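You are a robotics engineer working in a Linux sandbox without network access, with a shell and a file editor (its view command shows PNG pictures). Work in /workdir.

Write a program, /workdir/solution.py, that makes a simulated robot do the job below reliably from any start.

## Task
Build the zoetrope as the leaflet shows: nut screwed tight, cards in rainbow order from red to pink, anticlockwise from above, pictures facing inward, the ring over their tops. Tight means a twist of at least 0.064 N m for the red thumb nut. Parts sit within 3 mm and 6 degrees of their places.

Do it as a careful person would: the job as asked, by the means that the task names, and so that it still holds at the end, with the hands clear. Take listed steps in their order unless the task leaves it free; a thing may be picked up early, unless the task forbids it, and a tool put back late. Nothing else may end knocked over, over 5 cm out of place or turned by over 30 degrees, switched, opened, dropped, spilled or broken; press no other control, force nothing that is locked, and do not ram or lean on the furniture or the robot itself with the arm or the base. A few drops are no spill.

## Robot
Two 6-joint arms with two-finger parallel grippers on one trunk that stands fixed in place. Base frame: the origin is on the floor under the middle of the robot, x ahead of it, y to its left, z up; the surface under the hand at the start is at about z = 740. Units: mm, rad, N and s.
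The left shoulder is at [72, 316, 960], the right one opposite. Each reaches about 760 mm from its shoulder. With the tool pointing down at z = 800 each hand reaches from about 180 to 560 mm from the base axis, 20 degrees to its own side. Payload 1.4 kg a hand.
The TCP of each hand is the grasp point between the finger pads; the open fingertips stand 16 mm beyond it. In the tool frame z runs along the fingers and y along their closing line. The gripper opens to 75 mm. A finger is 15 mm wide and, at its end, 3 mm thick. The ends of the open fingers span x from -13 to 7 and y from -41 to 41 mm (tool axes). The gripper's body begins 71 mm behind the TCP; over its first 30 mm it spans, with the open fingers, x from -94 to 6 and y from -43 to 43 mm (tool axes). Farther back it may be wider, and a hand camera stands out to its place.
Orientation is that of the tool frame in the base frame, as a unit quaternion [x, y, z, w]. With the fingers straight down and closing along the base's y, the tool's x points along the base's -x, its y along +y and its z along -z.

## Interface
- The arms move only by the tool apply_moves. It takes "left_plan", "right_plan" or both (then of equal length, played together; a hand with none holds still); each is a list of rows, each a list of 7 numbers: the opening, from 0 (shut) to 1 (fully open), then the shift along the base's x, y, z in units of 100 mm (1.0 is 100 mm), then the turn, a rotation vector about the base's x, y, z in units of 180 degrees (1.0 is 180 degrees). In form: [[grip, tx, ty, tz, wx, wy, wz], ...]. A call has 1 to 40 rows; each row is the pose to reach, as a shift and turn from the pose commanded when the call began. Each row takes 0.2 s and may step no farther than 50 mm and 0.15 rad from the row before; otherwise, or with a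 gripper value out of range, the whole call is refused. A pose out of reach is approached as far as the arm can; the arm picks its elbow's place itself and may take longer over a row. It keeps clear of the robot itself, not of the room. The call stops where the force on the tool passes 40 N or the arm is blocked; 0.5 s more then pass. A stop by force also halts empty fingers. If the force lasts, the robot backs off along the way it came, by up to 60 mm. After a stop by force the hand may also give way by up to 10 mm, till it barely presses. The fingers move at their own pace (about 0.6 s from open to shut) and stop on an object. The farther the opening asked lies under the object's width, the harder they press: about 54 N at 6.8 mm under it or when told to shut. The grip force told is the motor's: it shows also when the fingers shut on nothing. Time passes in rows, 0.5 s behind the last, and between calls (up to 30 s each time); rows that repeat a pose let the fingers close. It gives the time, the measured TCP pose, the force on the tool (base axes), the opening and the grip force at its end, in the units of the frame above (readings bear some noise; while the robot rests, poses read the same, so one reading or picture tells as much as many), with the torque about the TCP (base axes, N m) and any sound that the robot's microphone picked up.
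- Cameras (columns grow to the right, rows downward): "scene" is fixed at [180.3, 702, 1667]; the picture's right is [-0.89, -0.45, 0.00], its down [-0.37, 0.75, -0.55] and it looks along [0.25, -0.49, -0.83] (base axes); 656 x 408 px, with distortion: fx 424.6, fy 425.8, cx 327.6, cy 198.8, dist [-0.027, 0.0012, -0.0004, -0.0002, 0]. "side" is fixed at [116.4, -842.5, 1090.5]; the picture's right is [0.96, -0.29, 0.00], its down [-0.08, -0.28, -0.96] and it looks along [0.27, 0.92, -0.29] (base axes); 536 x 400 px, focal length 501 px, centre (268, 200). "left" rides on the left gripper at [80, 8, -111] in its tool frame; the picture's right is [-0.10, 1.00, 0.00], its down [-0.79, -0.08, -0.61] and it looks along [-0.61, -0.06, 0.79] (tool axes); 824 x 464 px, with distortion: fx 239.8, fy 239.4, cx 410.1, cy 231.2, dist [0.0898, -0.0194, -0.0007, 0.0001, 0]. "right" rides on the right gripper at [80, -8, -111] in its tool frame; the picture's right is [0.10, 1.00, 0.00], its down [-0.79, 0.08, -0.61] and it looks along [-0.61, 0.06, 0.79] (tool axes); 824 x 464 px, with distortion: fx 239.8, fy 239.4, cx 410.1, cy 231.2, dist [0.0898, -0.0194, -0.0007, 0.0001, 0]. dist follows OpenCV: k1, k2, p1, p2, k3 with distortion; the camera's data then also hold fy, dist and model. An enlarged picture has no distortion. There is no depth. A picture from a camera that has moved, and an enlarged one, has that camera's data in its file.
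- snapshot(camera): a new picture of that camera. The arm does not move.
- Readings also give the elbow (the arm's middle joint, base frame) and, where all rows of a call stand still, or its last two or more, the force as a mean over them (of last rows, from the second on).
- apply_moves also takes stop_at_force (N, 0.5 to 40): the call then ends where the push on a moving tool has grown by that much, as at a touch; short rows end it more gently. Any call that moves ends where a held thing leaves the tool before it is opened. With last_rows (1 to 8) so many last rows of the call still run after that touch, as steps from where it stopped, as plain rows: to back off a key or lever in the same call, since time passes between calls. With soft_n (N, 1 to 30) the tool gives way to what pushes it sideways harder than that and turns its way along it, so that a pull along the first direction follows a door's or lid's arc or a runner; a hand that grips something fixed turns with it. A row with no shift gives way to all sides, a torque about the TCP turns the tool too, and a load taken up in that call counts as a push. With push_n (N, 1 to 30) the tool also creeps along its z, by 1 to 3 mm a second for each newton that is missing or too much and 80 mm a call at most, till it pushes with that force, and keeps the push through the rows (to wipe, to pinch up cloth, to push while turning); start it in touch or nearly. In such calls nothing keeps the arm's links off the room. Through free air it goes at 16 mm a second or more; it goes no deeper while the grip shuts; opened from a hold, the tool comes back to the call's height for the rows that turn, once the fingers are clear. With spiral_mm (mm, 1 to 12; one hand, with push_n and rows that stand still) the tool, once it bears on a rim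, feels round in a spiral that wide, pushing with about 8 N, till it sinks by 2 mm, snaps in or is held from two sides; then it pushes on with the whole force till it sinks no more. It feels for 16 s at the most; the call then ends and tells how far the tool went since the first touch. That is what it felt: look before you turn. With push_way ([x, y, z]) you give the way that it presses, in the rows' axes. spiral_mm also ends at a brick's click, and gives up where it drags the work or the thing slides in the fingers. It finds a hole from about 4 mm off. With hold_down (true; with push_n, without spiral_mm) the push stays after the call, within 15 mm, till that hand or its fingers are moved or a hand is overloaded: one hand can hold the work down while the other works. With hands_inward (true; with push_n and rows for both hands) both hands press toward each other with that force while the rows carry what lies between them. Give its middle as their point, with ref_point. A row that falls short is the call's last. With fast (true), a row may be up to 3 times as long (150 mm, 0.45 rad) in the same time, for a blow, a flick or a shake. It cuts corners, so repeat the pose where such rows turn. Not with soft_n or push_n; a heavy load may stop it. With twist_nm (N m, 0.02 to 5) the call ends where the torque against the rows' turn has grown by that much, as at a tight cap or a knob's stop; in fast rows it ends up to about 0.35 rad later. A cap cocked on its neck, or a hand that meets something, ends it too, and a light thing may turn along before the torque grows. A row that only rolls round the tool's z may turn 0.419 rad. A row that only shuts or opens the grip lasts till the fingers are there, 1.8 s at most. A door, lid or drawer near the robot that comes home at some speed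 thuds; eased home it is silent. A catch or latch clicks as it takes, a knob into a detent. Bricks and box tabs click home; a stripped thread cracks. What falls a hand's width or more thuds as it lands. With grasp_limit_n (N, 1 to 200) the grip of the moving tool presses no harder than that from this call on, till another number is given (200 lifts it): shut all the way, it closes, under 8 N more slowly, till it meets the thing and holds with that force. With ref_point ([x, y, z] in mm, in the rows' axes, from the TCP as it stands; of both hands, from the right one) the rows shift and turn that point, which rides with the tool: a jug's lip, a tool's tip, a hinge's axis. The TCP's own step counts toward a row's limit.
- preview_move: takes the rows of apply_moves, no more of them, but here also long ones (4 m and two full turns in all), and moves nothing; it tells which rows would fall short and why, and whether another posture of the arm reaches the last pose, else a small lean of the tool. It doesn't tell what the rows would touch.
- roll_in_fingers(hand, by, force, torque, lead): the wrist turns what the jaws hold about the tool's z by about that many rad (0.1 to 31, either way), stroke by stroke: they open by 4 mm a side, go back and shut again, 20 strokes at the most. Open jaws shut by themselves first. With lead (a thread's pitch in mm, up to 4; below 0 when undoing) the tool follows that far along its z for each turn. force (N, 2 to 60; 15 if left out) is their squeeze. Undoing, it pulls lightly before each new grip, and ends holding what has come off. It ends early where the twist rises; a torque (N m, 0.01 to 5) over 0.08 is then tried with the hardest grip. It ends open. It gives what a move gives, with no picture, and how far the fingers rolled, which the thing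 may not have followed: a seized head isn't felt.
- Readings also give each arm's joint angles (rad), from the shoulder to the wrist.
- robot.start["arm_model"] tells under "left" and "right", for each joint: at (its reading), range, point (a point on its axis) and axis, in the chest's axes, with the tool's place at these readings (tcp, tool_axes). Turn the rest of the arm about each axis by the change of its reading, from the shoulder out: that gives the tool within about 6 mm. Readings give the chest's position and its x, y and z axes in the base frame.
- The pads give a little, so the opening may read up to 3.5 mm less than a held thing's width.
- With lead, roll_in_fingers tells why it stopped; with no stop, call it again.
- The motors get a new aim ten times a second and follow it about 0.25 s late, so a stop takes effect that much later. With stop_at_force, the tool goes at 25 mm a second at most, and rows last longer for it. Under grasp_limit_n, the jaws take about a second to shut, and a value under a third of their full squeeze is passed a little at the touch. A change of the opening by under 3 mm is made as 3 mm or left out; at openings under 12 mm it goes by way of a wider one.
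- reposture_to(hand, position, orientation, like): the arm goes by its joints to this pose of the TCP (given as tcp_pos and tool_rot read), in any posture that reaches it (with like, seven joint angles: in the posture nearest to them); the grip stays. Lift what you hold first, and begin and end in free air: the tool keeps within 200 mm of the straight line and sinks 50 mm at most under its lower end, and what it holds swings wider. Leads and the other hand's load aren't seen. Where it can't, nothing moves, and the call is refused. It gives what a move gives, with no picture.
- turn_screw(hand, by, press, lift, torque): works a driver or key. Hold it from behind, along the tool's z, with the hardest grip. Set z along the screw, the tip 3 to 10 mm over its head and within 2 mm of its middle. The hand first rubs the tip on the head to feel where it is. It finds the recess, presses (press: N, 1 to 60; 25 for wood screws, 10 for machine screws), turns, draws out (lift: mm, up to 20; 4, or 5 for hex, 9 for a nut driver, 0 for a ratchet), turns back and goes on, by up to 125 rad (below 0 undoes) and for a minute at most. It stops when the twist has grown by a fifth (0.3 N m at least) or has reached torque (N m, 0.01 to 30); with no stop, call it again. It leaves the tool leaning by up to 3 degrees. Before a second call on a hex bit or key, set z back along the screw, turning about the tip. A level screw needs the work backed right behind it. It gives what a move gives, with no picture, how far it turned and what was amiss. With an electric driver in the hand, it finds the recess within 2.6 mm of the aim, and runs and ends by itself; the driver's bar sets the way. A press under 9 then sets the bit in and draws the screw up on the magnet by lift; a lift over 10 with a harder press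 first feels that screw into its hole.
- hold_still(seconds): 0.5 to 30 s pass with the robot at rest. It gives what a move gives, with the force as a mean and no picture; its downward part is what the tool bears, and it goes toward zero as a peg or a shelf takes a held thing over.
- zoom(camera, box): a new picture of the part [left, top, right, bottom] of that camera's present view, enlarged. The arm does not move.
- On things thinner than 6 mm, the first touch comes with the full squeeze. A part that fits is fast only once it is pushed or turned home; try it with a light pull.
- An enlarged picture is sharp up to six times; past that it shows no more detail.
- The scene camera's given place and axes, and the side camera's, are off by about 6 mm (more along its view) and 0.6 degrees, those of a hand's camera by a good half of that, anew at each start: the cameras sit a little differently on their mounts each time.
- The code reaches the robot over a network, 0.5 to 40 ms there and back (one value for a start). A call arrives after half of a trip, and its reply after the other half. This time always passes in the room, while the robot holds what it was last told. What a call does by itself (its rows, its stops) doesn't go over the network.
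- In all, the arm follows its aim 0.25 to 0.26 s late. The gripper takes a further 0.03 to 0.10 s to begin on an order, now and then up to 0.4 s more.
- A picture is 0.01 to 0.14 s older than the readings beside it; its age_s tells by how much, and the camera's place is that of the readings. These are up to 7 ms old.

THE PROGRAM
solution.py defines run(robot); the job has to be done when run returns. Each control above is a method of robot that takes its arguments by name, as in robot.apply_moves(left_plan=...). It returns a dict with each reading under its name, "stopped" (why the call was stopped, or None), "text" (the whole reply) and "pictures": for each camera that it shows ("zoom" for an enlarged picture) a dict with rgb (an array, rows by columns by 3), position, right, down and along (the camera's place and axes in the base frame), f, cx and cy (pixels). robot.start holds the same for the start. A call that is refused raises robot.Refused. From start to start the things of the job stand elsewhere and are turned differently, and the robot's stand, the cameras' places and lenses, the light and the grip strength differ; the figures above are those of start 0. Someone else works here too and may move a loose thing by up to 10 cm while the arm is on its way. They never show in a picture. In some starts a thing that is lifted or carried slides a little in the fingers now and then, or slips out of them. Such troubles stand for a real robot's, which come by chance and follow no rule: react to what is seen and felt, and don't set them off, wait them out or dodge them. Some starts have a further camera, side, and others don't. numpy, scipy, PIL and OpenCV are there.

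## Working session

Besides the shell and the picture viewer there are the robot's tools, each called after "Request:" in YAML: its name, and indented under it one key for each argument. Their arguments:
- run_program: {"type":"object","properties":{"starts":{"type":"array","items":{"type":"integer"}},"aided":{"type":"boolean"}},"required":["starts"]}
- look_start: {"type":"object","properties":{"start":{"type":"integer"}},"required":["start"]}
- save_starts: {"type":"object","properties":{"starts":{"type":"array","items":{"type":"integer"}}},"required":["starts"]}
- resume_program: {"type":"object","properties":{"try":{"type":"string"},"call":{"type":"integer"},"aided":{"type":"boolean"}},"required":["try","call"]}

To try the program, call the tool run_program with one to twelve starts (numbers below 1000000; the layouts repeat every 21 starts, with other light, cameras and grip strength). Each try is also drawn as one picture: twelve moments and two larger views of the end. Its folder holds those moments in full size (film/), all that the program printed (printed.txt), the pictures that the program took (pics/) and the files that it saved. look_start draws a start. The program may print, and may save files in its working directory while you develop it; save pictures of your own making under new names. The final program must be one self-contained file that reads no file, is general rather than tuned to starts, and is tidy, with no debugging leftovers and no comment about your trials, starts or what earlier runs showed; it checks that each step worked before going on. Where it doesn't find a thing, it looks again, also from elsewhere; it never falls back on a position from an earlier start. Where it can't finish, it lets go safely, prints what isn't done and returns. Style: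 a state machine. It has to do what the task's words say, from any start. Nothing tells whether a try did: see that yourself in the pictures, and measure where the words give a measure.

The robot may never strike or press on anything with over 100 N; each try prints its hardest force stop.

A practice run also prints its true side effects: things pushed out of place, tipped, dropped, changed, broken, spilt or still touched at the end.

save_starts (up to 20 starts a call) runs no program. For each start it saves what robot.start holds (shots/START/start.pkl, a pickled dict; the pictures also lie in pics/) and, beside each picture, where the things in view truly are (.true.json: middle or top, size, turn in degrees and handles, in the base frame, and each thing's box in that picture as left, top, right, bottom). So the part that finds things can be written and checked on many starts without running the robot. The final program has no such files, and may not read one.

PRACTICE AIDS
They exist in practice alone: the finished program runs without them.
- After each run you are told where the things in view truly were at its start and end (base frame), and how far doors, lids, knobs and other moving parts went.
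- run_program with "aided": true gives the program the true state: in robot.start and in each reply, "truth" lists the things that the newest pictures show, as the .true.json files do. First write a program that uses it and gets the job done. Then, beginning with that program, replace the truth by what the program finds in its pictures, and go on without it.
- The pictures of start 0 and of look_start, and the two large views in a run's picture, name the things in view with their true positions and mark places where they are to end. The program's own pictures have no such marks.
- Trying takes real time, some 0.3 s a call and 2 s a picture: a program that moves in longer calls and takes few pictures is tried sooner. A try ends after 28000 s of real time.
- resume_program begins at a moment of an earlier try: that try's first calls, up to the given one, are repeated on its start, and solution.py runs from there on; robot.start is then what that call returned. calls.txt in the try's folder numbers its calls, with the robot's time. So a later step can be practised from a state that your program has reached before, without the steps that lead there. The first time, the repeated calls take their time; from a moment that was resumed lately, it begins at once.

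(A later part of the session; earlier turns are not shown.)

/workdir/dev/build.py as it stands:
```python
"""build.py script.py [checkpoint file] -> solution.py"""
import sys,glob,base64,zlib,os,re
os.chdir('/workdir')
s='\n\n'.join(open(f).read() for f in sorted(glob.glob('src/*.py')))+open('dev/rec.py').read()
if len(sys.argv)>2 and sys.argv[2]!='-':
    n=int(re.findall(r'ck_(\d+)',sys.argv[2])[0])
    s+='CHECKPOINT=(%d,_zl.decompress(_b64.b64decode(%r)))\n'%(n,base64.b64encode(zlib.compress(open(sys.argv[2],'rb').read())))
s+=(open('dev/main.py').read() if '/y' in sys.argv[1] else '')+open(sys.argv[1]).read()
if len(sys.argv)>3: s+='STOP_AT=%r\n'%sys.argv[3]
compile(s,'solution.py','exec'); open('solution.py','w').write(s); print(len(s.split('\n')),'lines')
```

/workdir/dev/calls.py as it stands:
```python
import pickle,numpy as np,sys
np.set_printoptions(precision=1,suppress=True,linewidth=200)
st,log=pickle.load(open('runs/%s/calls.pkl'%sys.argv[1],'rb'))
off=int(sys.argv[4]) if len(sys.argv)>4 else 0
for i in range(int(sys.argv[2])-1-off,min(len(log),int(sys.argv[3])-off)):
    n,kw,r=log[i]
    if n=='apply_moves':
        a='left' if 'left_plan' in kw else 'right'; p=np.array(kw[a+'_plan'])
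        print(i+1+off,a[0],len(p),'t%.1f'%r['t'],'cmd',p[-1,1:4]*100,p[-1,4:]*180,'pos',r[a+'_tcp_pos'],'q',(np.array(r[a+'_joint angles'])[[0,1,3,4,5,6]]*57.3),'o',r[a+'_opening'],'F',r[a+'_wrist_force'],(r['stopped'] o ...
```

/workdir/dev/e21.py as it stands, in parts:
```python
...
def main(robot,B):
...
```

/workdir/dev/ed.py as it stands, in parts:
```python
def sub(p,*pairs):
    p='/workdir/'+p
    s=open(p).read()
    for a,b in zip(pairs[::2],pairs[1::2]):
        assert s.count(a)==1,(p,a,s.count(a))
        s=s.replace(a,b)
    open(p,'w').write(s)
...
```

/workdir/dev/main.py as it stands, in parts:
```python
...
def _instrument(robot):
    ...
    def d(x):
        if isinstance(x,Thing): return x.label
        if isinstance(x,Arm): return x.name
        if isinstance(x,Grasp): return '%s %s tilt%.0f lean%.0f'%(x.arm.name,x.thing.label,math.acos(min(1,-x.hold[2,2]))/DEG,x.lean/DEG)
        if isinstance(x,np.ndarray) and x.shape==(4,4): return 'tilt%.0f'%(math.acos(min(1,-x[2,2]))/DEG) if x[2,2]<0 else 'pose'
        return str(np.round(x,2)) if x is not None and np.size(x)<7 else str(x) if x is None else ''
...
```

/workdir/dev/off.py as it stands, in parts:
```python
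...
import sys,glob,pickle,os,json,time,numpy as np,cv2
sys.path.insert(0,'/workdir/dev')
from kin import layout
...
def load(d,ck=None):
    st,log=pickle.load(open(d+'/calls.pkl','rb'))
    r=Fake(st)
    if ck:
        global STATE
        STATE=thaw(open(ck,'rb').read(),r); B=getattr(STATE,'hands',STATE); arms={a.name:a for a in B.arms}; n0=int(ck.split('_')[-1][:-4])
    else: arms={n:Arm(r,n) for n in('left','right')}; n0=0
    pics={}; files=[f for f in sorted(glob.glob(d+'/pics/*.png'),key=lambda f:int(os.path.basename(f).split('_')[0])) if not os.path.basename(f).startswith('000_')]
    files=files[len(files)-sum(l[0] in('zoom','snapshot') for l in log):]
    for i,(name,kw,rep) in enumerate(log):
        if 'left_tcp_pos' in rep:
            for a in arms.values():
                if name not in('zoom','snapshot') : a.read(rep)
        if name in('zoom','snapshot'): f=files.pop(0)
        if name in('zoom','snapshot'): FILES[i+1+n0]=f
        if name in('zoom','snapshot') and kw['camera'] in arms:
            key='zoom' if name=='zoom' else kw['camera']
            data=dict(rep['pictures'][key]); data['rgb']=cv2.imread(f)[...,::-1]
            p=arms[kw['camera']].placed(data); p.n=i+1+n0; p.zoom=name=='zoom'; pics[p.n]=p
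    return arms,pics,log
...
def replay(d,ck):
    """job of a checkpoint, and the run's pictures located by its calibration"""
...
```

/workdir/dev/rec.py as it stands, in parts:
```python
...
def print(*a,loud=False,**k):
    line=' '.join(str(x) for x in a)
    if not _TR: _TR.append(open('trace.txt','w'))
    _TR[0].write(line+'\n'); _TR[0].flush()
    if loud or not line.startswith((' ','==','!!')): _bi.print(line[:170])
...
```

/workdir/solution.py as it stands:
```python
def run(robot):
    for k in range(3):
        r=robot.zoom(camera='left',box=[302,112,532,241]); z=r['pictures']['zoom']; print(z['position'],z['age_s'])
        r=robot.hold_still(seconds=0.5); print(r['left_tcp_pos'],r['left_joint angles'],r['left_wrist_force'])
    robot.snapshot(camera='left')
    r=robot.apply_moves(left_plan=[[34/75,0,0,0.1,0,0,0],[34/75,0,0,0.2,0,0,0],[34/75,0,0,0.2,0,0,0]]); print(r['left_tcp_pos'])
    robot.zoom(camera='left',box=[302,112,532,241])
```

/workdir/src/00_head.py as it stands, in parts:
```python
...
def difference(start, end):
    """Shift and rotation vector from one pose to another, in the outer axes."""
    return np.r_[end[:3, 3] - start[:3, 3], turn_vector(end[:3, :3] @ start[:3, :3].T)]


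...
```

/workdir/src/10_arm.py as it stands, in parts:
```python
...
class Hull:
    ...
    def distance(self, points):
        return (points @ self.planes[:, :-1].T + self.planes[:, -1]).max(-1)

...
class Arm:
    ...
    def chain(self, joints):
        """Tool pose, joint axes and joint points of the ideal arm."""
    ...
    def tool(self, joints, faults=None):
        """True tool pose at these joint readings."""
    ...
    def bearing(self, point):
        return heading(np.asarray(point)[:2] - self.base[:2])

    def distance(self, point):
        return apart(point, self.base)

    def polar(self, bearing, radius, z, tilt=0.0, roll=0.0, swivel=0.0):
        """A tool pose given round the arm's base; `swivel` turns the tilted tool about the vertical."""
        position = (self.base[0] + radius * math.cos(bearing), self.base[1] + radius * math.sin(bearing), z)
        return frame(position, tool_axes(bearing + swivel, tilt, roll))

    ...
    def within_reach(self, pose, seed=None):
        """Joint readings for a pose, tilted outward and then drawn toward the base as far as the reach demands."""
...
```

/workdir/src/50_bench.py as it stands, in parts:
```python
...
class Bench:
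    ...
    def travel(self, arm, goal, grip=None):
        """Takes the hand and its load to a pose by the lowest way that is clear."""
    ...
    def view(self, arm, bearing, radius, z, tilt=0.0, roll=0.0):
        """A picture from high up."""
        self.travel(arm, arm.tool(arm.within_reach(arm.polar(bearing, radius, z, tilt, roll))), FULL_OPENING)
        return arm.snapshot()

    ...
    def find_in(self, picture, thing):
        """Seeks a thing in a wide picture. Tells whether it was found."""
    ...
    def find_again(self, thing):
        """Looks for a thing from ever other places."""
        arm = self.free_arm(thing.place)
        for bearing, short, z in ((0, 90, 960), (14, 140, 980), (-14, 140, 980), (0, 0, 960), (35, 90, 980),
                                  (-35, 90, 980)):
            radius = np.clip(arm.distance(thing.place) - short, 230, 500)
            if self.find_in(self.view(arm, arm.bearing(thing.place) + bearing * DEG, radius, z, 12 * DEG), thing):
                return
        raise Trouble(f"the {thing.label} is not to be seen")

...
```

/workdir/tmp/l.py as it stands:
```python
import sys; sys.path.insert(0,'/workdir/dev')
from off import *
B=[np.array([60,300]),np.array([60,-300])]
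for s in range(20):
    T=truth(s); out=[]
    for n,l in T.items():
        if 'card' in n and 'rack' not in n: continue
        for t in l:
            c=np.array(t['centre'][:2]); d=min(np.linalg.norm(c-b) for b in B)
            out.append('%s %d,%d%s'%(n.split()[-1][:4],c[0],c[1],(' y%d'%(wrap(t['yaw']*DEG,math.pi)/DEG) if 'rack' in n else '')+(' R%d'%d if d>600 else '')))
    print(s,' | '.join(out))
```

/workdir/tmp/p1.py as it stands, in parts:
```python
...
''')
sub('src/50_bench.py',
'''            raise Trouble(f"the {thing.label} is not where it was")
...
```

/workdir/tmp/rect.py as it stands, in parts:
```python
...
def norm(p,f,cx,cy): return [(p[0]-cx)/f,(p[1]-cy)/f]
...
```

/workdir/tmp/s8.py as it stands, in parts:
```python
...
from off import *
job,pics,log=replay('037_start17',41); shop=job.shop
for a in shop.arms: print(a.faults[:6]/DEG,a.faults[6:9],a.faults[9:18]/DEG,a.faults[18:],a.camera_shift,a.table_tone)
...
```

```bash
cd /workdir; python3 dev/calls.py 037_start17 36 45; cat > tmp/s9.py <<'E'
import sys; sys.path.insert(0,'/workdir/dev')
from off import *
job,pics,log=replay('037_start17',41); shop=job.shop
for n in (37,38,39,40,41,42,79,117):
    if n in pics:
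        p=pics[n]; print(n,p.arm.name,p.joints,p.tool[:3,3],p.read_pose[:3,3], np.linalg.norm(difference(p.arm.chain(p.joints)[0]@p.arm.mount,p.read_pose)))
for i in range(35,43):
    name,kw,rep=log[i]
    print(i+1,name,{k:v for k,v in rep.items() if 'joint' in k or k=='t'}, [ (c,p.get('age_s')) for c,p in rep.get('pictures',{}).items()])
E
python3 tmp/s9.py
```

```text
37 r 29 t67.8 cmd [-181.4 -391.8   59.8] [   2.3   -5.4 -145. ] pos [287.1, -526.9, 988.3] q [-44.4  16.7  82.9  76.2  90.7  -1.6] o 75.1 F [4.9, -5.4, 1.8] 
38 l 6 t69.6 cmd [106.6 -68.4 -65.7] [  2.5  -7.5 -19. ] pos [379.4, 445.4, 926.8] q [-25.6  20.1  92.1  59.7  87.7   0.4] o 75.1 F [0.1, 0.3, 1.3] 
40 l 9 t72.0 cmd [208.2  -2.6  -2.4] [  5.4 -14.3  -9.8] pos [584.0, 439.5, 919.7] q [-15.6  60.9  26.8  70.4  87.8   0.4] o 75.1 F [7.7, 1.3, 0.6] 
42 l 10 t75.2 cmd [-241.6   62.2   74.4] [-9.9 20.1 21. ] pos [345.4, 504.0, 996.4] q [-36.7  27.5  66.3  85.1  87.8   0.8] o 75.1 F [-3.3, -2.9, -2.1] 
44 l 19 t79.6 cmd [126.9 -51.6 -72.6] [  -2.4   -0.3 -105.9] pos [472.7, 452.5, 925.5] q [-15.4  45.3  53.7  84.7  87.9 -83.7] o 75.1 F [-7.8, -2.3, -0.6] 
39 left [-0.45  0.35  1.61  1.04  1.53  0.01] [390.   445.21 930.23] [ 288.2  414.4 1024. ] 0.0002653212898669157
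41 left [-0.27  1.06  0.46  1.23  1.53  0.01] [592.76 428.89 925.01] [468.9 419.5 991. ] 0.002067774949848269
79 left [-0.57  0.35  1.61  1.04  1.54  0.01] [369.81 484.88 929.05] [ 273.2  440.6 1023.1] 0.00013045084196215245
117 left [-0.32  0.35  1.63  1.02  1.53  0.01] [405.1  402.98 927.06] [ 299.7  385.4 1020.3] 0.0005293542558400575
36 snapshot {} [('right', 0.038)]
37 apply_moves {'t': 67.8, 'left_joint angles': [-0.785, 0.272, 0.0, 1.464, 1.396, 1.569, -0.003], 'right_joint angles': [-0.775, 0.291, 0.0, 1.447, 1.33, 1.583, -0.028], "right joints allow a turn about the tool's z of": [2.094, -2.094]} []
38 apply_moves {'t': 69.6, 'left_joint angles': [-0.447, 0.351, 0.0, 1.607, 1.042, 1.531, 0.007], 'right_joint angles': [-0.771, 0.284, 0.0, 1.456, 1.323, 1.585, -0.019], "left joints allow a turn about the tool's z of": [2.094, -2.094]} []
39 snapshot {} [('left', 0.053)]
40 apply_moves {'t': 72.0, 'left_joint angles': [-0.272, 1.063, 0.0, 0.468, 1.229, 1.532, 0.007], 'right_joint angles': [-0.771, 0.284, 0.0, 1.456, 1.323, 1.585, -0.019], "left joints allow a turn about the tool's z of": [2.094, -2.094]} []
41 snapshot {} [('left', 0.026)]
42 apply_moves {'t': 75.2, 'left_joint angles': [-0.641, 0.48, 0.0, 1.157, 1.485, 1.532, 0.014], 'right_joint angles': [-0.771, 0.284, 0.0, 1.456, 1.323, 1.585, -0.019], "left joints allow a turn about the tool's z of": [2.094, -2.094]} []
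43 snapshot {} [('left', 0.046)]
```

```bash
cd /workdir; python3 - <<'E'
import sys; sys.path.insert(0,'dev')
from ed import *
import inspect; print(inspect.signature(sub))
E
cat dev/ed.py; cat dev/tr.sh; python3 tmp/l.py | head -30
```

```text
(p, *pairs)
def sub(p,*pairs):
    p='/workdir/'+p
    s=open(p).read()
    for a,b in zip(pairs[::2],pairs[1::2]):
        assert s.count(a)==1,(p,a,s.count(a))
        s=s.replace(a,b)
    open(p,'w').write(s)
def between(p,a,b,new):
    p='/workdir/'+p
    s=open(p).read(); assert s.count(a)==1,(a,s.count(a)); i=s.index(a); j=s.index(b,i+len(a)) if b else len(s)
    open(p,'w').write(s[:i]+new+s[j:])
#!/bin/bash
# tr.sh RUN FROM_CALL TO_CALL : compact trace
awk -v a=$2 -v b=${3:-99999} '{ if (match($0,/\[(call )?[0-9]+/)) {s=substr($0,RSTART,RLENGTH); gsub(/[^0-9]/,"",s); if ($0 !~ /^    [a-z]/) n=s+0} if (n>=a && n<=b) print }' runs/$1/trace.txt | grep -v "^    [a-z]" | sed 's/fit //; s/step //; s/share //; s/  */ /g; s/\[ /[/g; s/ \]/]/g' | awk '/look turntable/{hold=$0; next} /fit_slots/{hold=""} {if(hold!=""){print hold; hold=""} print}' | cut -c1-140
0 stan 438,203 | coll 349,91 | coll 573,270 | turn 531,-40 | ring 381,-277 | nut 542,161 | rack 355,446 y-74 | rack 530,450 y-82
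1 stan 552,119 | coll 624,-33 R624 | coll 414,134 | turn 481,-64 | ring 420,-278 | nut 335,28 | rack 373,324 y74 | rack 552,339 y-60
2 stan 543,139 | coll 462,300 | coll 326,187 | turn 517,-122 | ring 397,-369 | nut 384,130 | rack 307,367 y-84
3 stan 525,26 | coll 683,13 R685 | coll 658,218 R603 | turn 470,-177 | ring 516,-404 | nut 560,218 | rack 338,330 y-90 | rack 460,305 y-90
4 stan 499,79 | coll 412,-41 | coll 380,177 | turn 650,-125 R615 | ring 445,-344 | nut 515,-67 | rack 415,352 y85 | rack 597,332 y89
5 stan 450,196 | coll 350,-11 | coll 667,42 R659 | turn 565,-75 | ring 433,-308 | nut 366,-69 | rack 393,428 y-88 | rack 522,439 y85
6 stan 521,53 | coll 383,201 | coll 676,-275 R616 | turn 559,-115 | ring 475,-351 | nut 415,77 | rack 435,409 y-72 | rack 560,356 y-86
7 stan 496,147 | coll 460,301 | coll 632,-70 R616 | turn 673,116 R640 | ring 473,-270 | nut 520,38 | rack 416,483 y85 | rack 566,494 y-62
8 stan 489,120 | coll 656,23 R657 | coll 359,-103 | turn 477,-68 | ring 468,-329 | nut 452,236 | rack 380,346 y-85 | rack 574,355 y-66
9 stan 465,68 | coll 363,47 | coll 537,-49 | turn 546,-172 | ring 470,-358 | nut 363,-156 | rack 407,327 y89 | rack 567,334 y-66
10 stan 520,128 | coll 599,-22 R606 | coll 655,-5 R664 | turn 459,-118 | ring 481,-353 | nut 474,0 | rack 381,343 y85 | rack 570,372 y86
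11 stan 472,174 | coll 530,41 | coll 585,222 | turn 709,27 R704 | ring 510,-320 | nut 743,-104 R710 | rack 457,394 y-88
12 stan 612,108 | coll 629,-25 R631 | coll 388,151 | turn 444,-164 | ring 389,-375 | nut 491,112 | rack 397,378 y-72
13 stan 593,76 | coll 366,165 | coll 466,46 | turn 544,-148 | ring 572,-348 | nut 395,284 | rack 460,317 y85 | rack 566,393 y77
14 stan 530,170 | coll 592,48 | coll 639,63 R625 | turn 619,-161 | ring 405,-312 | nut 415,92 | rack 401,401 y-90 | rack 538,410 y-58
15 stan 507,196 | coll 640,282 | coll 418,60 | turn 631,-108 R602 | ring 402,-157 | nut 412,319 | rack 440,506 y88
16 stan 506,155 | coll 382,84 | coll 542,53 | turn 582,-124 | ring 400,-284 | nut 508,-6 | rack 378,300 y-89 | rack 537,408 y86
17 stan 518,119 | coll 447,-5 | coll 649,140 R610 | turn 614,-61 R603 | ring 536,-299 | nut 385,22 | rack 441,482 y-83
18 stan 677,281 R617 | coll 528,110 | coll 403,158 | turn 668,12 R672 | ring 548,-216 | nut 474,-38 | rack 448,422 y72 | rack 560,436 y88
19 stan 511,108 | coll 367,19 | coll 381,-100 | turn 540,-134 | ring 380,-342 | nut 389,-210 | rack 323,303 y83 | rack 478,339 y-66
```

```bash
cd /workdir; python3 - <<'E'
import sys; sys.path.insert(0,'dev')
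from ed import *
sub('src/50_bench.py',
'''        """A picture from high up."""
        self.travel(arm, arm.tool(arm.within_reach(arm.polar(bearing, radius, z, tilt, roll))), FULL_OPENING)
''','''        """A picture from high up, with the arm well short of its full stretch."""
        pose = arm.polar(bearing, np.clip(radius, 230, 470), z, tilt, roll)
        self.travel(arm, arm.tool(arm.within_reach(pose)), FULL_OPENING)
''',
'''            radius = np.clip(arm.distance(thing.place) - short, 230, 500)
            if self.find_in(self.view(arm, arm.bearing(thing.place) + bearing * DEG, radius, z, 12 * DEG), thing):
''','''            radius = arm.distance(thing.place) - short
            if self.find_in(self.view(arm, arm.bearing(thing.place) + bearing * DEG, radius, z, 12 * DEG), thing):
''')
E
python3 dev/build.py dev/main.py -
```

```text
2650 lines
```

Request:
run_program:
  starts: [17,11,4,7,3,0]

```text
start 17: the program ran to its end; ended at 142 s after 92 calls; force stops 0; side effects: zo collar1 is still touched; picture: runs/039_start17/film.png
truly, at the start (base frame, mm): spindle stand middle [518.0, 119.0, 797.0], turned -153.0 degrees; brass collar middle [447.0, -5.0, 746.0], turned 65.0 degrees; brass collar middle [649.0, 140.0, 746.0], turned 12.0 degrees; slotted turntable middle [614.0, -61.0, 760.0], turned -90.0 degrees; red picture card middle [451.0, 383.0, 788.0], turned 97.0 degrees; orange picture card middle [665.0, 433.0, 788.0], turned 116.0 degrees; yellow picture card middle [436.0, 514.0, 788.0], turned 97.0 degrees; green picture card middle [608.0, 552.0, 788.0], turned 116.0 degrees; teal picture card middle [693.0, 373.0, 788.0], turned 116.0 degrees; blue picture card middle [428.0, 580.0, 788.0], turned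 97.0 degrees; purple picture card middle [636.0, 492.0, 788.0], turned 116.0 degrees; pink picture card middle [443.0, 449.0, 788.0], turned 97.0 degrees; black rim ring middle [536.0, -299.0, 748.0], turned 36.0 degrees; red thumb nut middle [385.0, 22.0, 747.0], turned -151.0 degrees; card rack middle [441.0, 482.0, 749.0], turned -83.0 degrees
truly, at the end (base frame, mm): spindle stand middle [414.0, 128.0, 797.0], turned -157.0 degrees; brass collar middle [415.0, 130.0, 859.0], turned 79.0 degrees; brass collar middle [649.0, 140.0, 746.0], turned 12.0 degrees; slotted turntable middle [614.0, -61.0, 760.0], turned -90.0 degrees; red picture card middle [451.0, 383.0, 788.0], turned 97.0 degrees; orange picture card middle [665.0, 433.0, 788.0], turned 116.0 degrees; yellow picture card middle [436.0, 514.0, 788.0], turned 97.0 degrees; green picture card middle [608.0, 552.0, 788.0], turned 116.0 degrees; teal picture card middle [693.0, 373.0, 788.0], turned 116.0 degrees; blue picture card middle [428.0, 580.0, 788.0], turned 97.0 degrees; purple picture card middle [636.0, 492.0, 788.0], turned 116.0 degrees; pink picture card middle [443.0, 449.0, 788.0], turned 97.0 degrees; black rim ring middle [536.0, -299.0, 748.0], turned 36.0 degrees; red thumb nut middle [385.0, 22.0, 747.0], turned -151.0 degrees; card rack middle [441.0, 482.0, 749.0], turned -83.0 degrees; card rack middle [652.0, 463.0, 749.0], turned -64.0 degrees

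start 11: the program ran to its end; ended at 142 s after 95 calls; force stops 0; side effects: zo collar1 is still touched; picture: runs/039_start11/film.png
truly, at the start (base frame, mm): spindle stand middle [472.0, 174.0, 797.0], turned -88.0 degrees; brass collar middle [530.0, 41.0, 746.0], turned 34.0 degrees; brass collar middle [585.0, 222.0, 746.0], turned -10.0 degrees; slotted turntable middle [709.0, 27.0, 760.0], turned -10.0 degrees; red picture card middle [460.0, 295.0, 788.0], turned 92.0 degrees; orange picture card middle [699.0, 243.0, 788.0], turned 111.0 degrees; yellow picture card middle [454.0, 427.0, 788.0], turned 92.0 degrees; green picture card middle [651.0, 366.0, 788.0], turned 111.0 degrees; teal picture card middle [722.0, 181.0, 788.0], turned 111.0 degrees; blue picture card middle [451.0, 493.0, 788.0], turned 92.0 degrees; purple picture card middle [675.0, 305.0, 788.0], turned 111.0 degrees; pink picture card middle [457.0, 361.0, 788.0], turned 92.0 degrees; black rim ring middle [510.0, -320.0, 748.0], turned -170.0 degrees; red thumb nut middle [743.0, -104.0, 747.0], turned 170.0 degrees; card rack middle [457.0, 394.0, 749.0], turned -88.0 degrees
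truly, at the end (base frame, mm): spindle stand middle [463.0, 154.0, 797.0], turned -80.0 degrees; brass collar middle [463.0, 154.0, 788.0], turned 44.0 degrees; brass collar middle [585.0, 222.0, 746.0], turned -10.0 degrees; slotted turntable middle [709.0, 27.0, 760.0], turned -10.0 degrees; red picture card middle [460.0, 295.0, 788.0], turned 92.0 degrees; orange picture card middle [699.0, 243.0, 788.0], turned 111.0 degrees; yellow picture card middle [454.0, 427.0, 788.0], turned 92.0 degrees; green picture card middle [651.0, 366.0, 788.0], turned 111.0 degrees; teal picture card middle [722.0, 181.0, 788.0], turned 111.0 degrees; blue picture card middle [451.0, 493.0, 788.0], turned 92.0 degrees; purple picture card middle [675.0, 305.0, 788.0], turned 111.0 degrees; pink picture card middle [457.0, 361.0, 788.0], turned 92.0 degrees; black rim ring middle [510.0, -320.0, 748.0], turned -170.0 degrees; red thumb nut middle [743.0, -104.0, 747.0], turned 170.0 degrees; card rack middle [457.0, 394.0, 749.0], turned -88.0 degrees; card rack middle [688.0, 274.0, 749.0], turned -69.0 degrees
place_stand: the stand is not where it was

start 4: the program ran to its end; ended at 132 s after 85 calls; force stops 0; side effects: zo collar2 is still touched; picture: runs/039_start4/film.png
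truly, at the start (base frame, mm): spindle stand middle [499.0, 79.0, 797.0], turned -165.0 degrees; brass collar middle [412.0, -41.0, 746.0], turned 136.0 degrees; brass collar middle [380.0, 177.0, 746.0], turned -74.0 degrees; slotted turntable middle [650.0, -125.0, 760.0], turned -89.0 degrees; red picture card middle [406.0, 253.0, 788.0], turned 86.0 degrees; orange picture card middle [595.0, 299.0, 788.0], turned 89.0 degrees; yellow picture card middle [416.0, 385.0, 788.0], turned 86.0 degrees; green picture card middle [598.0, 431.0, 788.0], turned 89.0 degrees; teal picture card middle [594.0, 233.0, 788.0], turned 89.0 degrees; blue picture card middle [421.0, 450.0, 788.0], turned 86.0 degrees; purple picture card middle [597.0, 365.0, 788.0], turned 89.0 degrees; pink picture card middle [411.0, 319.0, 788.0], turned 86.0 degrees; black rim ring middle [445.0, -344.0, 748.0], turned 65.0 degrees; red thumb nut middle [515.0, -67.0, 747.0], turned 57.0 degrees; card rack middle [415.0, 352.0, 749.0], turned -94.0 degrees; card rack middle [597.0, 332.0, 749.0], turned -91.0 degrees
truly, at the end (base frame, mm): spindle stand middle [415.0, 93.0, 797.0], turned -168.0 degrees; brass collar middle [412.0, -41.0, 746.0], turned 136.0 degrees; brass collar middle [414.0, 93.0, 788.0], turned -83.0 degrees; slotted turntable middle [650.0, -125.0, 760.0], turned -89.0 degrees; red picture card middle [406.0, 253.0, 788.0], turned 86.0 degrees; orange picture card middle [595.0, 299.0, 788.0], turned 89.0 degrees; yellow picture card middle [416.0, 385.0, 788.0], turned 86.0 degrees; green picture card middle [598.0, 431.0, 788.0], turned 89.0 degrees; teal picture card middle [594.0, 233.0, 788.0], turned 89.0 degrees; blue picture card middle [421.0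, 450.0, 788.0], turned 86.0 degrees; purple picture card middle [597.0, 365.0, 788.0], turned 89.0 degrees; pink picture card middle [411.0, 319.0, 788.0], turned 86.0 degrees; black rim ring middle [445.0, -344.0, 748.0], turned 65.0 degrees; red thumb nut middle [515.0, -67.0, 747.0], turned 57.0 degrees; card rack middle [415.0, 352.0, 749.0], turned -94.0 degrees; card rack middle [597.0, 332.0, 749.0], turned -91.0 degrees

start 7: the program ran to its end; ended at 135 s after 85 calls; force stops 0; side effects: zo collar1 is still touched; picture: runs/039_start7/film.png
truly, at the start (base frame, mm): spindle stand middle [496.0, 147.0, 797.0], turned -180.0 degrees; brass collar middle [460.0, 301.0, 746.0], turned 131.0 degrees; brass collar middle [632.0, -70.0, 746.0], turned -106.0 degrees; slotted turntable middle [673.0, 116.0, 760.0], turned -173.0 degrees; red picture card middle [405.0, 385.0, 788.0], turned 85.0 degrees; orange picture card middle [580.0, 464.0, 788.0], turned 118.0 degrees; yellow picture card middle [418.0, 516.0, 788.0], turned 85.0 degrees; green picture card middle [519.0, 581.0, 788.0], turned 118.0 degrees; teal picture card middle [610.0, 405.0, 788.0], turned 118.0 degrees; blue picture card middle [424.0, 582.0, 788.0], turned 85.0 degrees; purple picture card middle [549.0, 522.0, 788.0], turned 118.0 degrees; pink picture card middle [412.0, 450.0, 788.0], turned 85.0 degrees; black rim ring middle [473.0, -270.0, 748.0], turned 90.0 degrees; red thumb nut middle [520.0, 38.0, 747.0], turned 53.0 degrees; card rack middle [416.0, 483.0, 749.0], turned -95.0 degrees; card rack middle [566.0, 494.0, 749.0], turned -62.0 degrees
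truly, at the end (base frame, mm): spindle stand middle [413.0, 80.0, 797.0], turned 167.0 degrees; brass collar middle [413.0, 80.0, 786.0], turned 99.0 degrees; brass collar middle [632.0, -70.0, 746.0], turned -106.0 degrees; slotted turntable middle [673.0, 116.0, 760.0], turned -173.0 degrees; red picture card middle [405.0, 385.0, 788.0], turned 85.0 degrees; orange picture card middle [580.0, 464.0, 788.0], turned 118.0 degrees; yellow picture card middle [418.0, 516.0, 788.0], turned 85.0 degrees; green picture card middle [519.0, 581.0, 788.0], turned 118.0 degrees; teal picture card middle [610.0, 405.0, 788.0], turned 118.0 degrees; blue picture card middle [424.0, 582.0, 788.0], turned 85.0 degrees; purple picture card middle [549.0, 522.0, 788.0], turned 118.0 degrees; pink picture card middle [412.0, 450.0, 788.0], turned 85.0 degrees; black rim ring middle [473.0, -270.0, 748.0], turned 90.0 degrees; red thumb nut middle [520.0, 38.0, 747.0], turned 53.0 degrees; card rack middle [416.0, 483.0, 749.0], turned -95.0 degrees; easel head bar middle [555.0, -745.0, 747.0], turned 0.0 degrees

start 3: the program ran to its end; ended at 186 s after 103 calls; force stops 0; side effects: zo collar1 is still touched; picture: runs/039_start3/film.png
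truly, at the start (base frame, mm): spindle stand middle [525.0, 26.0, 797.0], turned 99.0 degrees; brass collar middle [683.0, 13.0, 746.0], turned -36.0 degrees; brass collar middle [658.0, 218.0, 746.0], turned -36.0 degrees; slotted turntable middle [470.0, -177.0, 760.0], turned -84.0 degrees; red picture card middle [336.0, 231.0, 788.0], turned 90.0 degrees; orange picture card middle [459.0, 272.0, 788.0], turned 90.0 degrees; yellow picture card middle [337.0, 363.0, 788.0], turned 90.0 degrees; green picture card middle [460.0, 404.0, 788.0], turned 90.0 degrees; teal picture card middle [458.0, 206.0, 788.0], turned 90.0 degrees; blue picture card middle [337.0, 429.0, 788.0], turned 90.0 degrees; purple picture card middle [459.0, 338.0, 788.0], turned 90.0 degrees; pink picture card middle [336.0, 297.0, 788.0], turned 90.0 degrees; black rim ring middle [516.0, -404.0, 748.0], turned -66.0 degrees; red thumb nut middle [560.0, 218.0, 747.0], turned -175.0 degrees; card rack middle [338.0, 330.0, 749.0], turned -90.0 degrees; card rack middle [460.0, 305.0, 749.0], turned -90.0 degrees
truly, at the end (base frame, mm): spindle stand middle [365.0, 37.0, 797.0], turned 91.0 degrees; brass collar middle [365.0, 38.0, 789.0], turned -50.0 degrees; brass collar middle [658.0, 218.0, 746.0], turned -36.0 degrees; slotted turntable middle [470.0, -177.0, 760.0], turned -84.0 degrees; red picture card middle [336.0, 231.0, 788.0], turned 90.0 degrees; orange picture card middle [459.0, 272.0, 788.0], turned 90.0 degrees; yellow picture card middle [337.0, 363.0, 788.0], turned 90.0 degrees; green picture card middle [460.0, 404.0, 788.0], turned 90.0 degrees; teal picture card middle [458.0, 206.0, 788.0], turned 90.0 degrees; blue picture card middle [337.0, 429.0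, 788.0], turned 90.0 degrees; purple picture card middle [459.0, 338.0, 788.0], turned 90.0 degrees; pink picture card middle [336.0, 297.0, 788.0], turned 90.0 degrees; black rim ring middle [516.0, -404.0, 748.0], turned -66.0 degrees; red thumb nut middle [560.0, 218.0, 747.0], turned -175.0 degrees; card rack middle [460.0, 305.0, 749.0], turned -90.0 degrees; card rack middle [338.0, 330.0, 749.0], turned -90.0 degrees

start 0: the program ran to its end; ended at 165 s after 110 calls; force stops 0; side effects: zo collar1 is still touched; picture: runs/039_start0/film.png
truly, at the start (base frame, mm): spindle stand middle [438.0, 203.0, 797.0], turned 95.0 degrees; brass collar middle [349.0, 91.0, 746.0], turned 175.0 degrees; brass collar middle [573.0, 270.0, 746.0], turned 45.0 degrees; slotted turntable middle [531.0, -40.0, 760.0], turned -79.0 degrees; red picture card middle [380.0, 351.0, 788.0], turned 106.0 degrees; orange picture card middle [533.0, 417.0, 788.0], turned 98.0 degrees; yellow picture card middle [344.0, 478.0, 788.0], turned 106.0 degrees; green picture card middle [516.0, 547.0, 788.0], turned 98.0 degrees; teal picture card middle [542.0, 351.0, 788.0], turned 98.0 degrees; blue picture card middle [326.0, 541.0, 788.0], turned 106.0 degrees; purple picture card middle [524.0, 482.0, 788.0], turned 98.0 degrees; pink picture card middle [362.0, 414.0, 788.0], turned 106.0 degrees; black rim ring middle [381.0, -277.0, 748.0], turned 42.0 degrees; red thumb nut middle [542.0, 161.0, 747.0], turned 49.0 degrees; card rack middle [355.0, 446.0, 749.0], turned -74.0 degrees; card rack middle [530.0, 450.0, 749.0], turned -82.0 degrees
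truly, at the end (base frame, mm): spindle stand middle [375.0, 92.0, 797.0], turned 75.0 degrees; brass collar middle [375.0, 92.0, 786.0], turned 179.0 degrees; brass collar middle [573.0, 270.0, 746.0], turned 45.0 degrees; slotted turntable middle [531.0, -40.0, 760.0], turned -79.0 degrees; red picture card middle [380.0, 351.0, 788.0], turned 106.0 degrees; orange picture card middle [533.0, 417.0, 788.0], turned 98.0 degrees; yellow picture card middle [344.0, 478.0, 788.0], turned 106.0 degrees; green picture card middle [516.0, 547.0, 788.0], turned 98.0 degrees; teal picture card middle [542.0, 351.0, 788.0], turned 98.0 degrees; blue picture card middle [326.0, 541.0, 788.0], turned 106.0 degrees; purple picture card middle [524.0, 482.0, 788.0], turned 98.0 degrees; pink picture card middle [362.0, 414.0, 788.0], turned 106.0 degrees; black rim ring middle [381.0, -277.0, 748.0], turned 42.0 degrees; red thumb nut middle [542.0, 161.0, 747.0], turned 49.0 degrees; card rack middle [355.0, 446.0, 749.0], turned -74.0 degrees; rinsing cup middle [525.0, -660.0, 765.0], turned -90.0 degrees
```

```bash
cd /workdir; tail -40 runs/039_start17/trace.txt | cut -c1-200; dev/tr.sh 039_start17 42 | head -60
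```

```text
   [88] fit look_at_load collar step [-0.06 -0.02  0.03] [-0.16  0.15 -0.  ] share 1.00 at [416.46 118.8  857.04]
   [89] fit look stand step [ 1.02  0.61 -3.87] [ 0.04 -0.06 -0.  ] share 1.00 at [418.61 118.93 736.13]
  [91] hover -> None lag [-0.53 -0.76 -1.15]
 Traceback (most recent call last):
numpy._core._exceptions._UFuncOutputCastingError: Cannot cast ufunc 'multiply' output from dtype('float64') to dtype('bool') with casting rule 'same_kind'

During handling of the above exception, another exception occurred:

Traceback (most recent call last):
  File "solution.py", line 2644, in run
    job.run()
    ~~~~~~~^^
  File "solution.py", line 2000, in run
    self.state = getattr(self, self.state)()
                 ~~~~~~~~~~~~~~~~~~~~~~~~~^^
  File "solution.py", line 2630, in g
    try: r=f(s)
           ~^^^
  File "solution.py", line 2161, in mount_collar
    return self.slide_on(self.shop.loose("collar")[0])
           ~~~~~~~~~~~~~^^^^^^^^^^^^^^^^^^^^^^^^^^^^^^
  File "solution.py", line 2203, in slide_on
    if self.let_down(seat + 3):
       ~~~~~~~~~~~~~^^^^^^^^^^
  File "solution.py", line 2620, in g
    print('  [%d] %s ->'%(robot.n,name),d(r if not isinstance(r,np.ndarray) else r.ravel()),'lag',difference(arm.aimed,arm.pose)[:3] if arm else '')
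                                        ~^^^^^^^^^^^^^^^^^^^^^^^^^^^^^^^^^^^^^^^^^^^^^^^^^^
  File "solution.py", line 2612, in d
    return str(np.round(x,2)) if x is not None and np.size(x)<7 else str(x) if x is None else ''
               ~~~~~~~~^^^^^
numpy._core._exceptions._UFuncOutputCastingError: Cannot cast ufunc 'multiply' output from dtype('float64') to dtype('bool') with casting rule 'same_kind'

 [43] look stand [2.49 -0.31 1.07] [-0.16 -0.08 -0.] 0.96 at [521.61 107.02 741.07]
 [51] look_at_load stand [0.78 -0.47 -1.24] [-0.02 -0.58 -0.] 0.93 at [520.89 107.1 760.02]
 [51 t=97] put(left, [420. 118. 740.])
 [55] look_at_load stand [0.12 0.12 -0.26] [-0.02 -0.24 -0.] 0.98 at [419.33 117.13 759.66]
 [59] look stand [-0.86 -0.38 -0.02] [-0.05 -0.08 -0.] 1.00 at [418.88 119.01 739.98]
== checkpoint 59 t=108 next: mount_collar (cpu 1)
 [59 t=108] pick(right collar tilt30 lean0)
 [64] look collar [-0.81 -4.21 -1.42] [-0.13 0.01 0.] 1.00 at [444.51 -17.2 738.58]
 [69] look_at_load collar [0.39 -0.18 0.64] [0.19 0.96 -0.] 1.00 at [443.05 -19.09 759.06]
 [70 t=132] hover(0.86, 120.0, [0 0])
 [71] look_at_load collar [-0.1 -0.02 0.06] [0.03 0.18 -0.] 1.00 at [416.71 118.52 868.36]
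 [72] look stand [-1.77 0.16 -3.41] [0.1 -0.06 -0.] 0.97 at [417.38 119.95 736.59]
 [75] look_at_load collar [0.05 0. -0.03] [-0. -0.03 -0.] 1.00 at [416.57 120.11 856.62]
 [76] look stand [-0.6 -0.36 -3.03] [0.1 -0. 0.] 1.00 at [416.67 119.9 736.97]
 [80] look_at_load collar [-0.04 -0. 0.02] [-0.04 0.06 -0.] 1.00 at [415.14 119.83 856.75]
 [81] look stand [0.1 -0.33 -2.12] [0.13 0.11 -0.] 1.00 at [416.61 119.55 737.88]
 [85] look_at_load collar [0.04 0.01 -0.03] [0.1 -0.13 -0.] 1.00 at [417.29 120.27 859.73]
 [86] look stand [1.05 -0.28 -3.01] [0.1 0.01 0.] 1.00 at [417.42 118.84 736.99]
 [88] look_at_load collar [-0.06 -0.02 0.03] [-0.16 0.15 -0.] 1.00 at [416.46 118.8 857.04]
 [89] look stand [1.02 0.61 -3.87] [0.04 -0.06 -0.] 1.00 at [418.61 118.93 736.13]
 [91] hover -> None lag [-0.53 -0.76 -1.15]
 Traceback (most recent call last):
numpy._core._exceptions._UFuncOutputCastingError: Cannot cast ufunc 'multiply' output from dtype('float64') to dtype('bool') with casting ru

During handling of the above exception, another exception occurred:

Traceback (most recent call last):
 File "solution.py", line 2644, in run
 File "solution.py", line 2000, in run
 File "solution.py", line 2630, in g
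 File "solution.py", line 2161, in mount_collar
 File "solution.py", line 2203, in slide_on
 File "solution.py", line 2620, in g
 File "solution.py", line 2612, in d
numpy._core._exceptions._UFuncOutputCastingError: Cannot cast ufunc 'multiply' output from dtype('float64') to dtype('bool') with casting ru
```

```bash
cd /workdir; python3 - <<'E'
import sys; sys.path.insert(0,'dev')
from ed import *
sub('dev/main.py',"        if isinstance(x,Thing): return x.label\n","        if isinstance(x,(bool,np.bool_,str)): return str(x)\n        if isinstance(x,Thing): return x.label\n")
E
for s in 11 4 7 3 0; do echo == $s; dev/tr.sh 039_start$s 42 | grep -v "^ *File\|^ *~\|Traceback\|numpy\|During\|^$\|return\|print\|self\.\|job.run\|try:\|result" | cut -c1-130 | tail -32; done
```

```text
== 11
 [43] look stand [0.73 -0.8 0.04] [-0. -0. -0.] 0.02 at [475.99 172.4 740.04]
!! TROUBLE at call 43
place_stand: the stand is not where it was
 [43 t=85] find_again(stand)
 [46] look stand [0. 0. 0.] [0. 0. 0.] 0.00 at [475.26 173.2 740.]
 [47] look stand [-1.16 -0.22 0.94] [-0.46 -0.31 -0.] 0.96 at [466.84 92.92 740.94]
== checkpoint 47 t=88 next: place_stand (cpu 0)
 [47 t=88] pick(left stand tilt10 lean0)
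 [49] look stand [-0.33 -1.82 0.08] [-0.32 -0.12 -0.] 0.98 at [466.51 91.1 740.08]
 [54] look_at_load stand [1.01 -0.2 -0.41] [-0.21 -1.17 -0.] 0.98 at [466.05 91.47 761.98]
 [54 t=98] put(left, [468. 154. 740.])
 [58] look_at_load stand [0.05 -0.02 -0.12] [0.17 -0.13 -0.] 1.00 at [465.38 154.5 758.96]
 [62] look stand [0.11 -0.47 0.49] [-0.12 -0.18 -0.] 0.96 at [467.34 153.58 740.49]
== checkpoint 62 t=110 next: mount_collar (cpu 1)
 [62 t=110] pick(left collar tilt20 lean0)
 [66] look collar [-0.88 0.86 1.49] [-0.06 -0.13 -0.] 1.00 at [532.08 40.98 741.49]
 [74] look_at_load collar [1.35 -0. -0.07] [-0.32 1.3 0.] 1.00 at [532.33 41.04 763.52]
 [75 t=130] hover(-0.34, 120.0, [0 0])
 [76] look_at_load collar [0.04 0.01 -0.03] [-0.08 0.06 0.] 1.00 at [465.93 153.71 867.53]
 [77] look stand [0.83 1.04 0.65] [-0.04 -0.16 0.] 0.92 at [468.48 154.28 740.65]
 [80] look_at_load collar [-0.11 0.01 0.08] [0.01 0.15 0.] 1.00 at [467.66 154.69 860.57]
 [81] look stand [0.02 -0.54 0.01] [0.02 -0.21 -0.] 0.95 at [468.31 153.76 740.01]
 [84] look_at_load collar [-0.01 0. 0.01] [0.01 -0.02 0.] 1.00 at [467.43 154.03 859.94]
 [85] look stand [-0.26 -0.01 0.09] [-0.07 -0.18 -0.] 0.97 at [468.06 153.83 740.09]
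 [89] look_at_load collar [-0.02 0. 0.01] [0.03 0.09 0.] 1.00 at [468.15 154. 861.86]
 [90] look stand [0.44 -0.31 0.31] [-0.04 -0.14 -0.] 1.00 at [468.37 153.39 740.31]
 [90] hover -> None lag [-0.35 -0.33 0.66]
== 4
 [43] look stand [0.98 0.36 -0.02] [-0.36 -0.26 -0.] 1.00 at [501.56 67.51 739.98]
 [49] look_at_load stand [1.12 -0.7 -0.38] [-0.35 -1.13 -0.] 1.00 at [501.51 67.52 760.32]
 [49 t=93] put(left, [420. 82. 740.])
 [53] look_at_load stand [0.08 0.09 -0.1] [-0.05 -0.01 -0.] 1.00 at [418.85 83.01 758.39]
 [57] look stand [0.09 0.04 1.1] [-0.21 -0.31 -0.] 0.98 at [418.55 82.63 741.1]
== checkpoint 57 t=104 next: mount_collar (cpu 1)
 [57 t=104] pick(left collar tilt10 lean0)
 [61] look collar [3.96 -0.79 1.4] [-0.07 0.02 -0.] 1.00 at [388.73 169.24 741.4]
 [67] look_at_load collar [1.14 0.14 -0.68] [0.02 0.85 0.] 1.00 at [390.25 169.52 763.22]
 [68 t=120] hover(-0.54, 120.0, [0 0])
 [69] look_at_load collar [0.18 -0.05 -0.16] [-0.35 -0.1 -0.] 1.00 at [417.98 84.2 870.01]
 [70] look stand [-0.3 0.94 0.46] [-0.19 -0.28 -0.] 0.98 at [418.78 83.6 740.46]
 [74] look_at_load collar [-0.04 -0.01 0.04] [-0.19 0.08 -0.] 1.00 at [418.88 84.13 859.07]
 [75] look stand [0.68 -0.61 0.8] [-0.17 -0.35 -0.] 0.98 at [419.05 82.72 740.8]
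 [79] look_at_load collar [-0.05 0.01 0.04] [-0.06 0.1 -0.] 1.00 at [418.64 83.36 861.17]
 [80] look stand [-0.1 -0.68 0.53] [-0.13 -0.28 -0.] 0.98 at [418.61 82.19 740.53]
 [80] hover -> None lag [-0.12 0.45 0.27]
== 7
 [43] look stand [1.45 -0.31 -0.42] [-0.18 -0.27 -0.] 1.00 at [496.02 137.86 739.58]
 [49] look_at_load stand [1.02 -0.32 0.08] [-0. -1.47 0.] 1.00 at [496.56 137.18 758.89]
 [49 t=93] put(left, [414. 70. 740.])
 [53] look_at_load stand [0.1 0.15 -0.08] [-0.04 0.1 -0.] 1.00 at [413.57 70.52 758.98]
 [57] look stand [0.9 0.84 0.48] [-0.08 -0.32 -0.] 1.00 at [413.47 70.95 740.48]
== checkpoint 57 t=106 next: mount_collar (cpu 1)
 [57 t=106] pick(left collar tilt0 lean0)
 [61] look collar [2.43 -0.09 1.4] [-0.01 0.07 -0.] 1.00 at [462.53 292.29 741.4]
 [67] look_at_load collar [0.55 0.16 -0.53] [0.09 1.03 -0.] 1.00 at [462.87 292.82 764.96]
 [68 t=123] hover(-0.58, 120.0, [0 0])
 [69] look_at_load collar [-0.08 0.01 0.12] [0.01 0.12 -0.] 1.00 at [413.39 71.19 868.08]
 [70] look stand [-1.17 0.24 -0.05] [-0.12 -0.15 -0.] 1.00 at [412.62 71.79 739.95]
 [74] look_at_load collar [-0.06 0. 0.04] [-0.08 0.43 -0.] 1.00 at [414.06 72.26 861.09]
 [75] look stand [0.01 -0.81 -0.06] [-0.09 -0.15 -0.] 0.98 at [412.19 71.1 739.94]
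 [79] look_at_load collar [-0.04 0.01 0.06] [0.06 0.03 -0.] 1.00 at [412.64 71.51 860.51]
 [80] look stand [-0.08 0.23 -0.17] [-0.07 -0.16 -0.] 1.00 at [412.25 71.33 739.83]
 [80] hover -> None lag [-0.01 -0.71 0.05]
== 3
 [43] look stand [0.93 1.11 -0.07] [-0.23 -0.41 -0.] 0.96 at [536.65 23.97 739.93]
 [49] look_at_load stand [1.53 0.5 -1.15] [-0.04 -1.91 -0.] 1.00 at [535.72 24.84 760.32]
 [49 t=94] put(left, [378. 34. 740.])
 [53] look_at_load stand [-0.04 -0.07 0.04] [-0.19 0.02 -0.] 1.00 at [373.55 36.71 758.79]
 [57] look stand [1.31 0.97 -0.42] [0.1 -0.39 0.] 0.93 at [378.31 35.17 739.58]
== checkpoint 57 t=105 next: mount_collar (cpu 1)
 [57 t=105] bring(collar)
 [57 t=105] drag(left, collar, tilt55, [-54.49 25.12 0.])
 [61] look collar [0.24 0.02 0.19] [-0.01 0.07 0.] 1.00 at [694.87 7.54 740.19]
 [66] look collar [2.96 -1.24 0.45] [0.05 0.08 0.] 1.00 at [643.34 31.41 740.45]
 [66 t=126] bring(collar)
 [66 t=126] pick(left collar tilt38 lean0)
 [68] look collar [-2.43 -0.92 -0.5] [0.14 0.07 0.] 0.96 at [640.91 30.5 739.5]
 [75] look_at_load collar [1.37 0.09 0.88] [0.05 -0.25 -0.] 1.00 at [639.92 31.77 763.77]
 [75 t=153] put(left, [600. 70. 740.])
 [77] look_at_load collar [0.16 -0.09 -0.1] [-0.28 0.2 0.] 1.00 at [598.34 70.54 760.36]
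 [81] look collar [-0.2 -0.39 -0.35] [0.13 0.09 0.] 1.00 at [600.56 68.73 739.65]
 [81 t=161] pick(left collar tilt30 lean0)
 [83] look collar [-0.73 1.54 -0.33] [-0. 0.12 -0.] 1.00 at [600.5 70.43 739.67]
 [90] look_at_load collar [-0.52 0.13 0.67] [0.08 1.13 -0.] 1.00 at [598.49 71.97 762.41]
 [91 t=177] hover(-0.7, 120.0, [0 0])
 [92] look_at_load collar [0.22 0.01 -0.1] [-0.14 -0.09 0.] 1.00 at [377.41 35.63 865.87]
 [93] look stand [0.96 -1.55 -0.39] [0.08 -0.15 -0.] 0.97 at [378.05 33.36 739.61]
 [97] look_at_load collar [-0.07 0.01 0.03] [0.1 0.1 0.] 1.00 at [377.56 33.65 859.27]
 [98] look stand [0.33 0.65 -0.75] [0.12 -0.13 0.] 1.00 at [378.72 33.65 739.25]
 [98] hover -> None lag [-0.6 0.59 -0.3]
== 0
 [45] look collar [2.3 -0.97 0.28] [0.02 0.08 0.] 1.00 at [344.26 89.8 740.28]
 [51] look_at_load collar [1.92 -0.05 -0.73] [-0.11 0.65 -0.] 1.00 at [345.07 89.18 763.05]
 [51 t=100] put(left, [285. 40. 740.])
 [54] look collar [0. 0. 0.] [0. 0. 0.] 0.00 at [328. -7.5 740.]
 [56] look_at_load collar [-0.06 0.01 0.05] [-0.11 0.34 -0.] 1.00 at [283.23 40.04 761.41]
 [60] look collar [-1.16 -0.1 1.05] [0.03 0.06 -0.] 1.00 at [284.98 40.59 741.05]
 [60 t=111] pick(left stand tilt0 lean0)
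 [62] look stand [1.21 -0.09 -2.64] [0.03 0.01 0.] 0.87 at [433.22 199.79 737.36]
 [70] look_at_load stand [1.44 -0.23 0.55] [0.3 -0.49 -0.] 0.93 at [437.53 199.3 759.21]
 [70 t=125] put(left, [372. 88. 740.])
 [74] look_at_load stand [0.17 -0.03 -0.21] [0.25 0.03 0.] 0.98 at [375.52 85.77 757.98]
 [78] look stand [-0.82 -1.32 -1.85] [-0.07 0.02 0.] 1.00 at [369.21 88.41 738.15]
== checkpoint 78 t=136 next: mount_collar (cpu 4)
 [78 t=136] pick(left collar tilt0 lean0)
 [82] look collar [-0.45 -0.2 1.03] [0.01 0.09 0.] 1.00 at [284.53 40.79 741.03]
 [88] look_at_load collar [1.46 -0.02 -1.18] [-0.12 1.21 -0.] 1.00 at [283.4 41. 763.6]
 [89 t=152] hover(-0.6, 120.0, [0 0])
 [90] look_at_load collar [-0.05 0.02 -0.05] [-0.03 0.47 -0.] 1.00 at [369.52 90.89 867.24]
 [91] look stand [0.54 0.07 -2.24] [-0.07 -0.04 0.] 0.95 at [369.69 88.17 737.76]
 [95] look_at_load collar [0. 0. -0.01] [0.12 0.06 -0.] 1.00 at [368.49 88.18 857.46]
 [96] look stand [0.5 1.23 -2.1] [-0.04 -0.09 0.] 0.93 at [370.8 88.91 737.9]
 [100] look_at_load collar [-0.03 0.01 0.05] [-0.1 -0.13 -0.] 1.00 at [369.63 89.74 856.84]
 [101] look stand [0.05 0.1 -2.09] [-0.03 -0.04 0.] 0.95 at [370.9 88.97 737.91]
 [104] look_at_load collar [0.01 -0. -0.05] [0.18 0.44 -0.] 1.00 at [370.52 88.45 857.86]
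 [105] look stand [-0.17 -0.63 -2.15] [-0.09 -0.07 0.] 0.95 at [370.4 88.55 737.85]
 [105] hover -> None lag [0.21 -0.63 0.1]
```

```bash
cd /workdir; python3 dev/build.py dev/main.py -
```

```text
2651 lines
```

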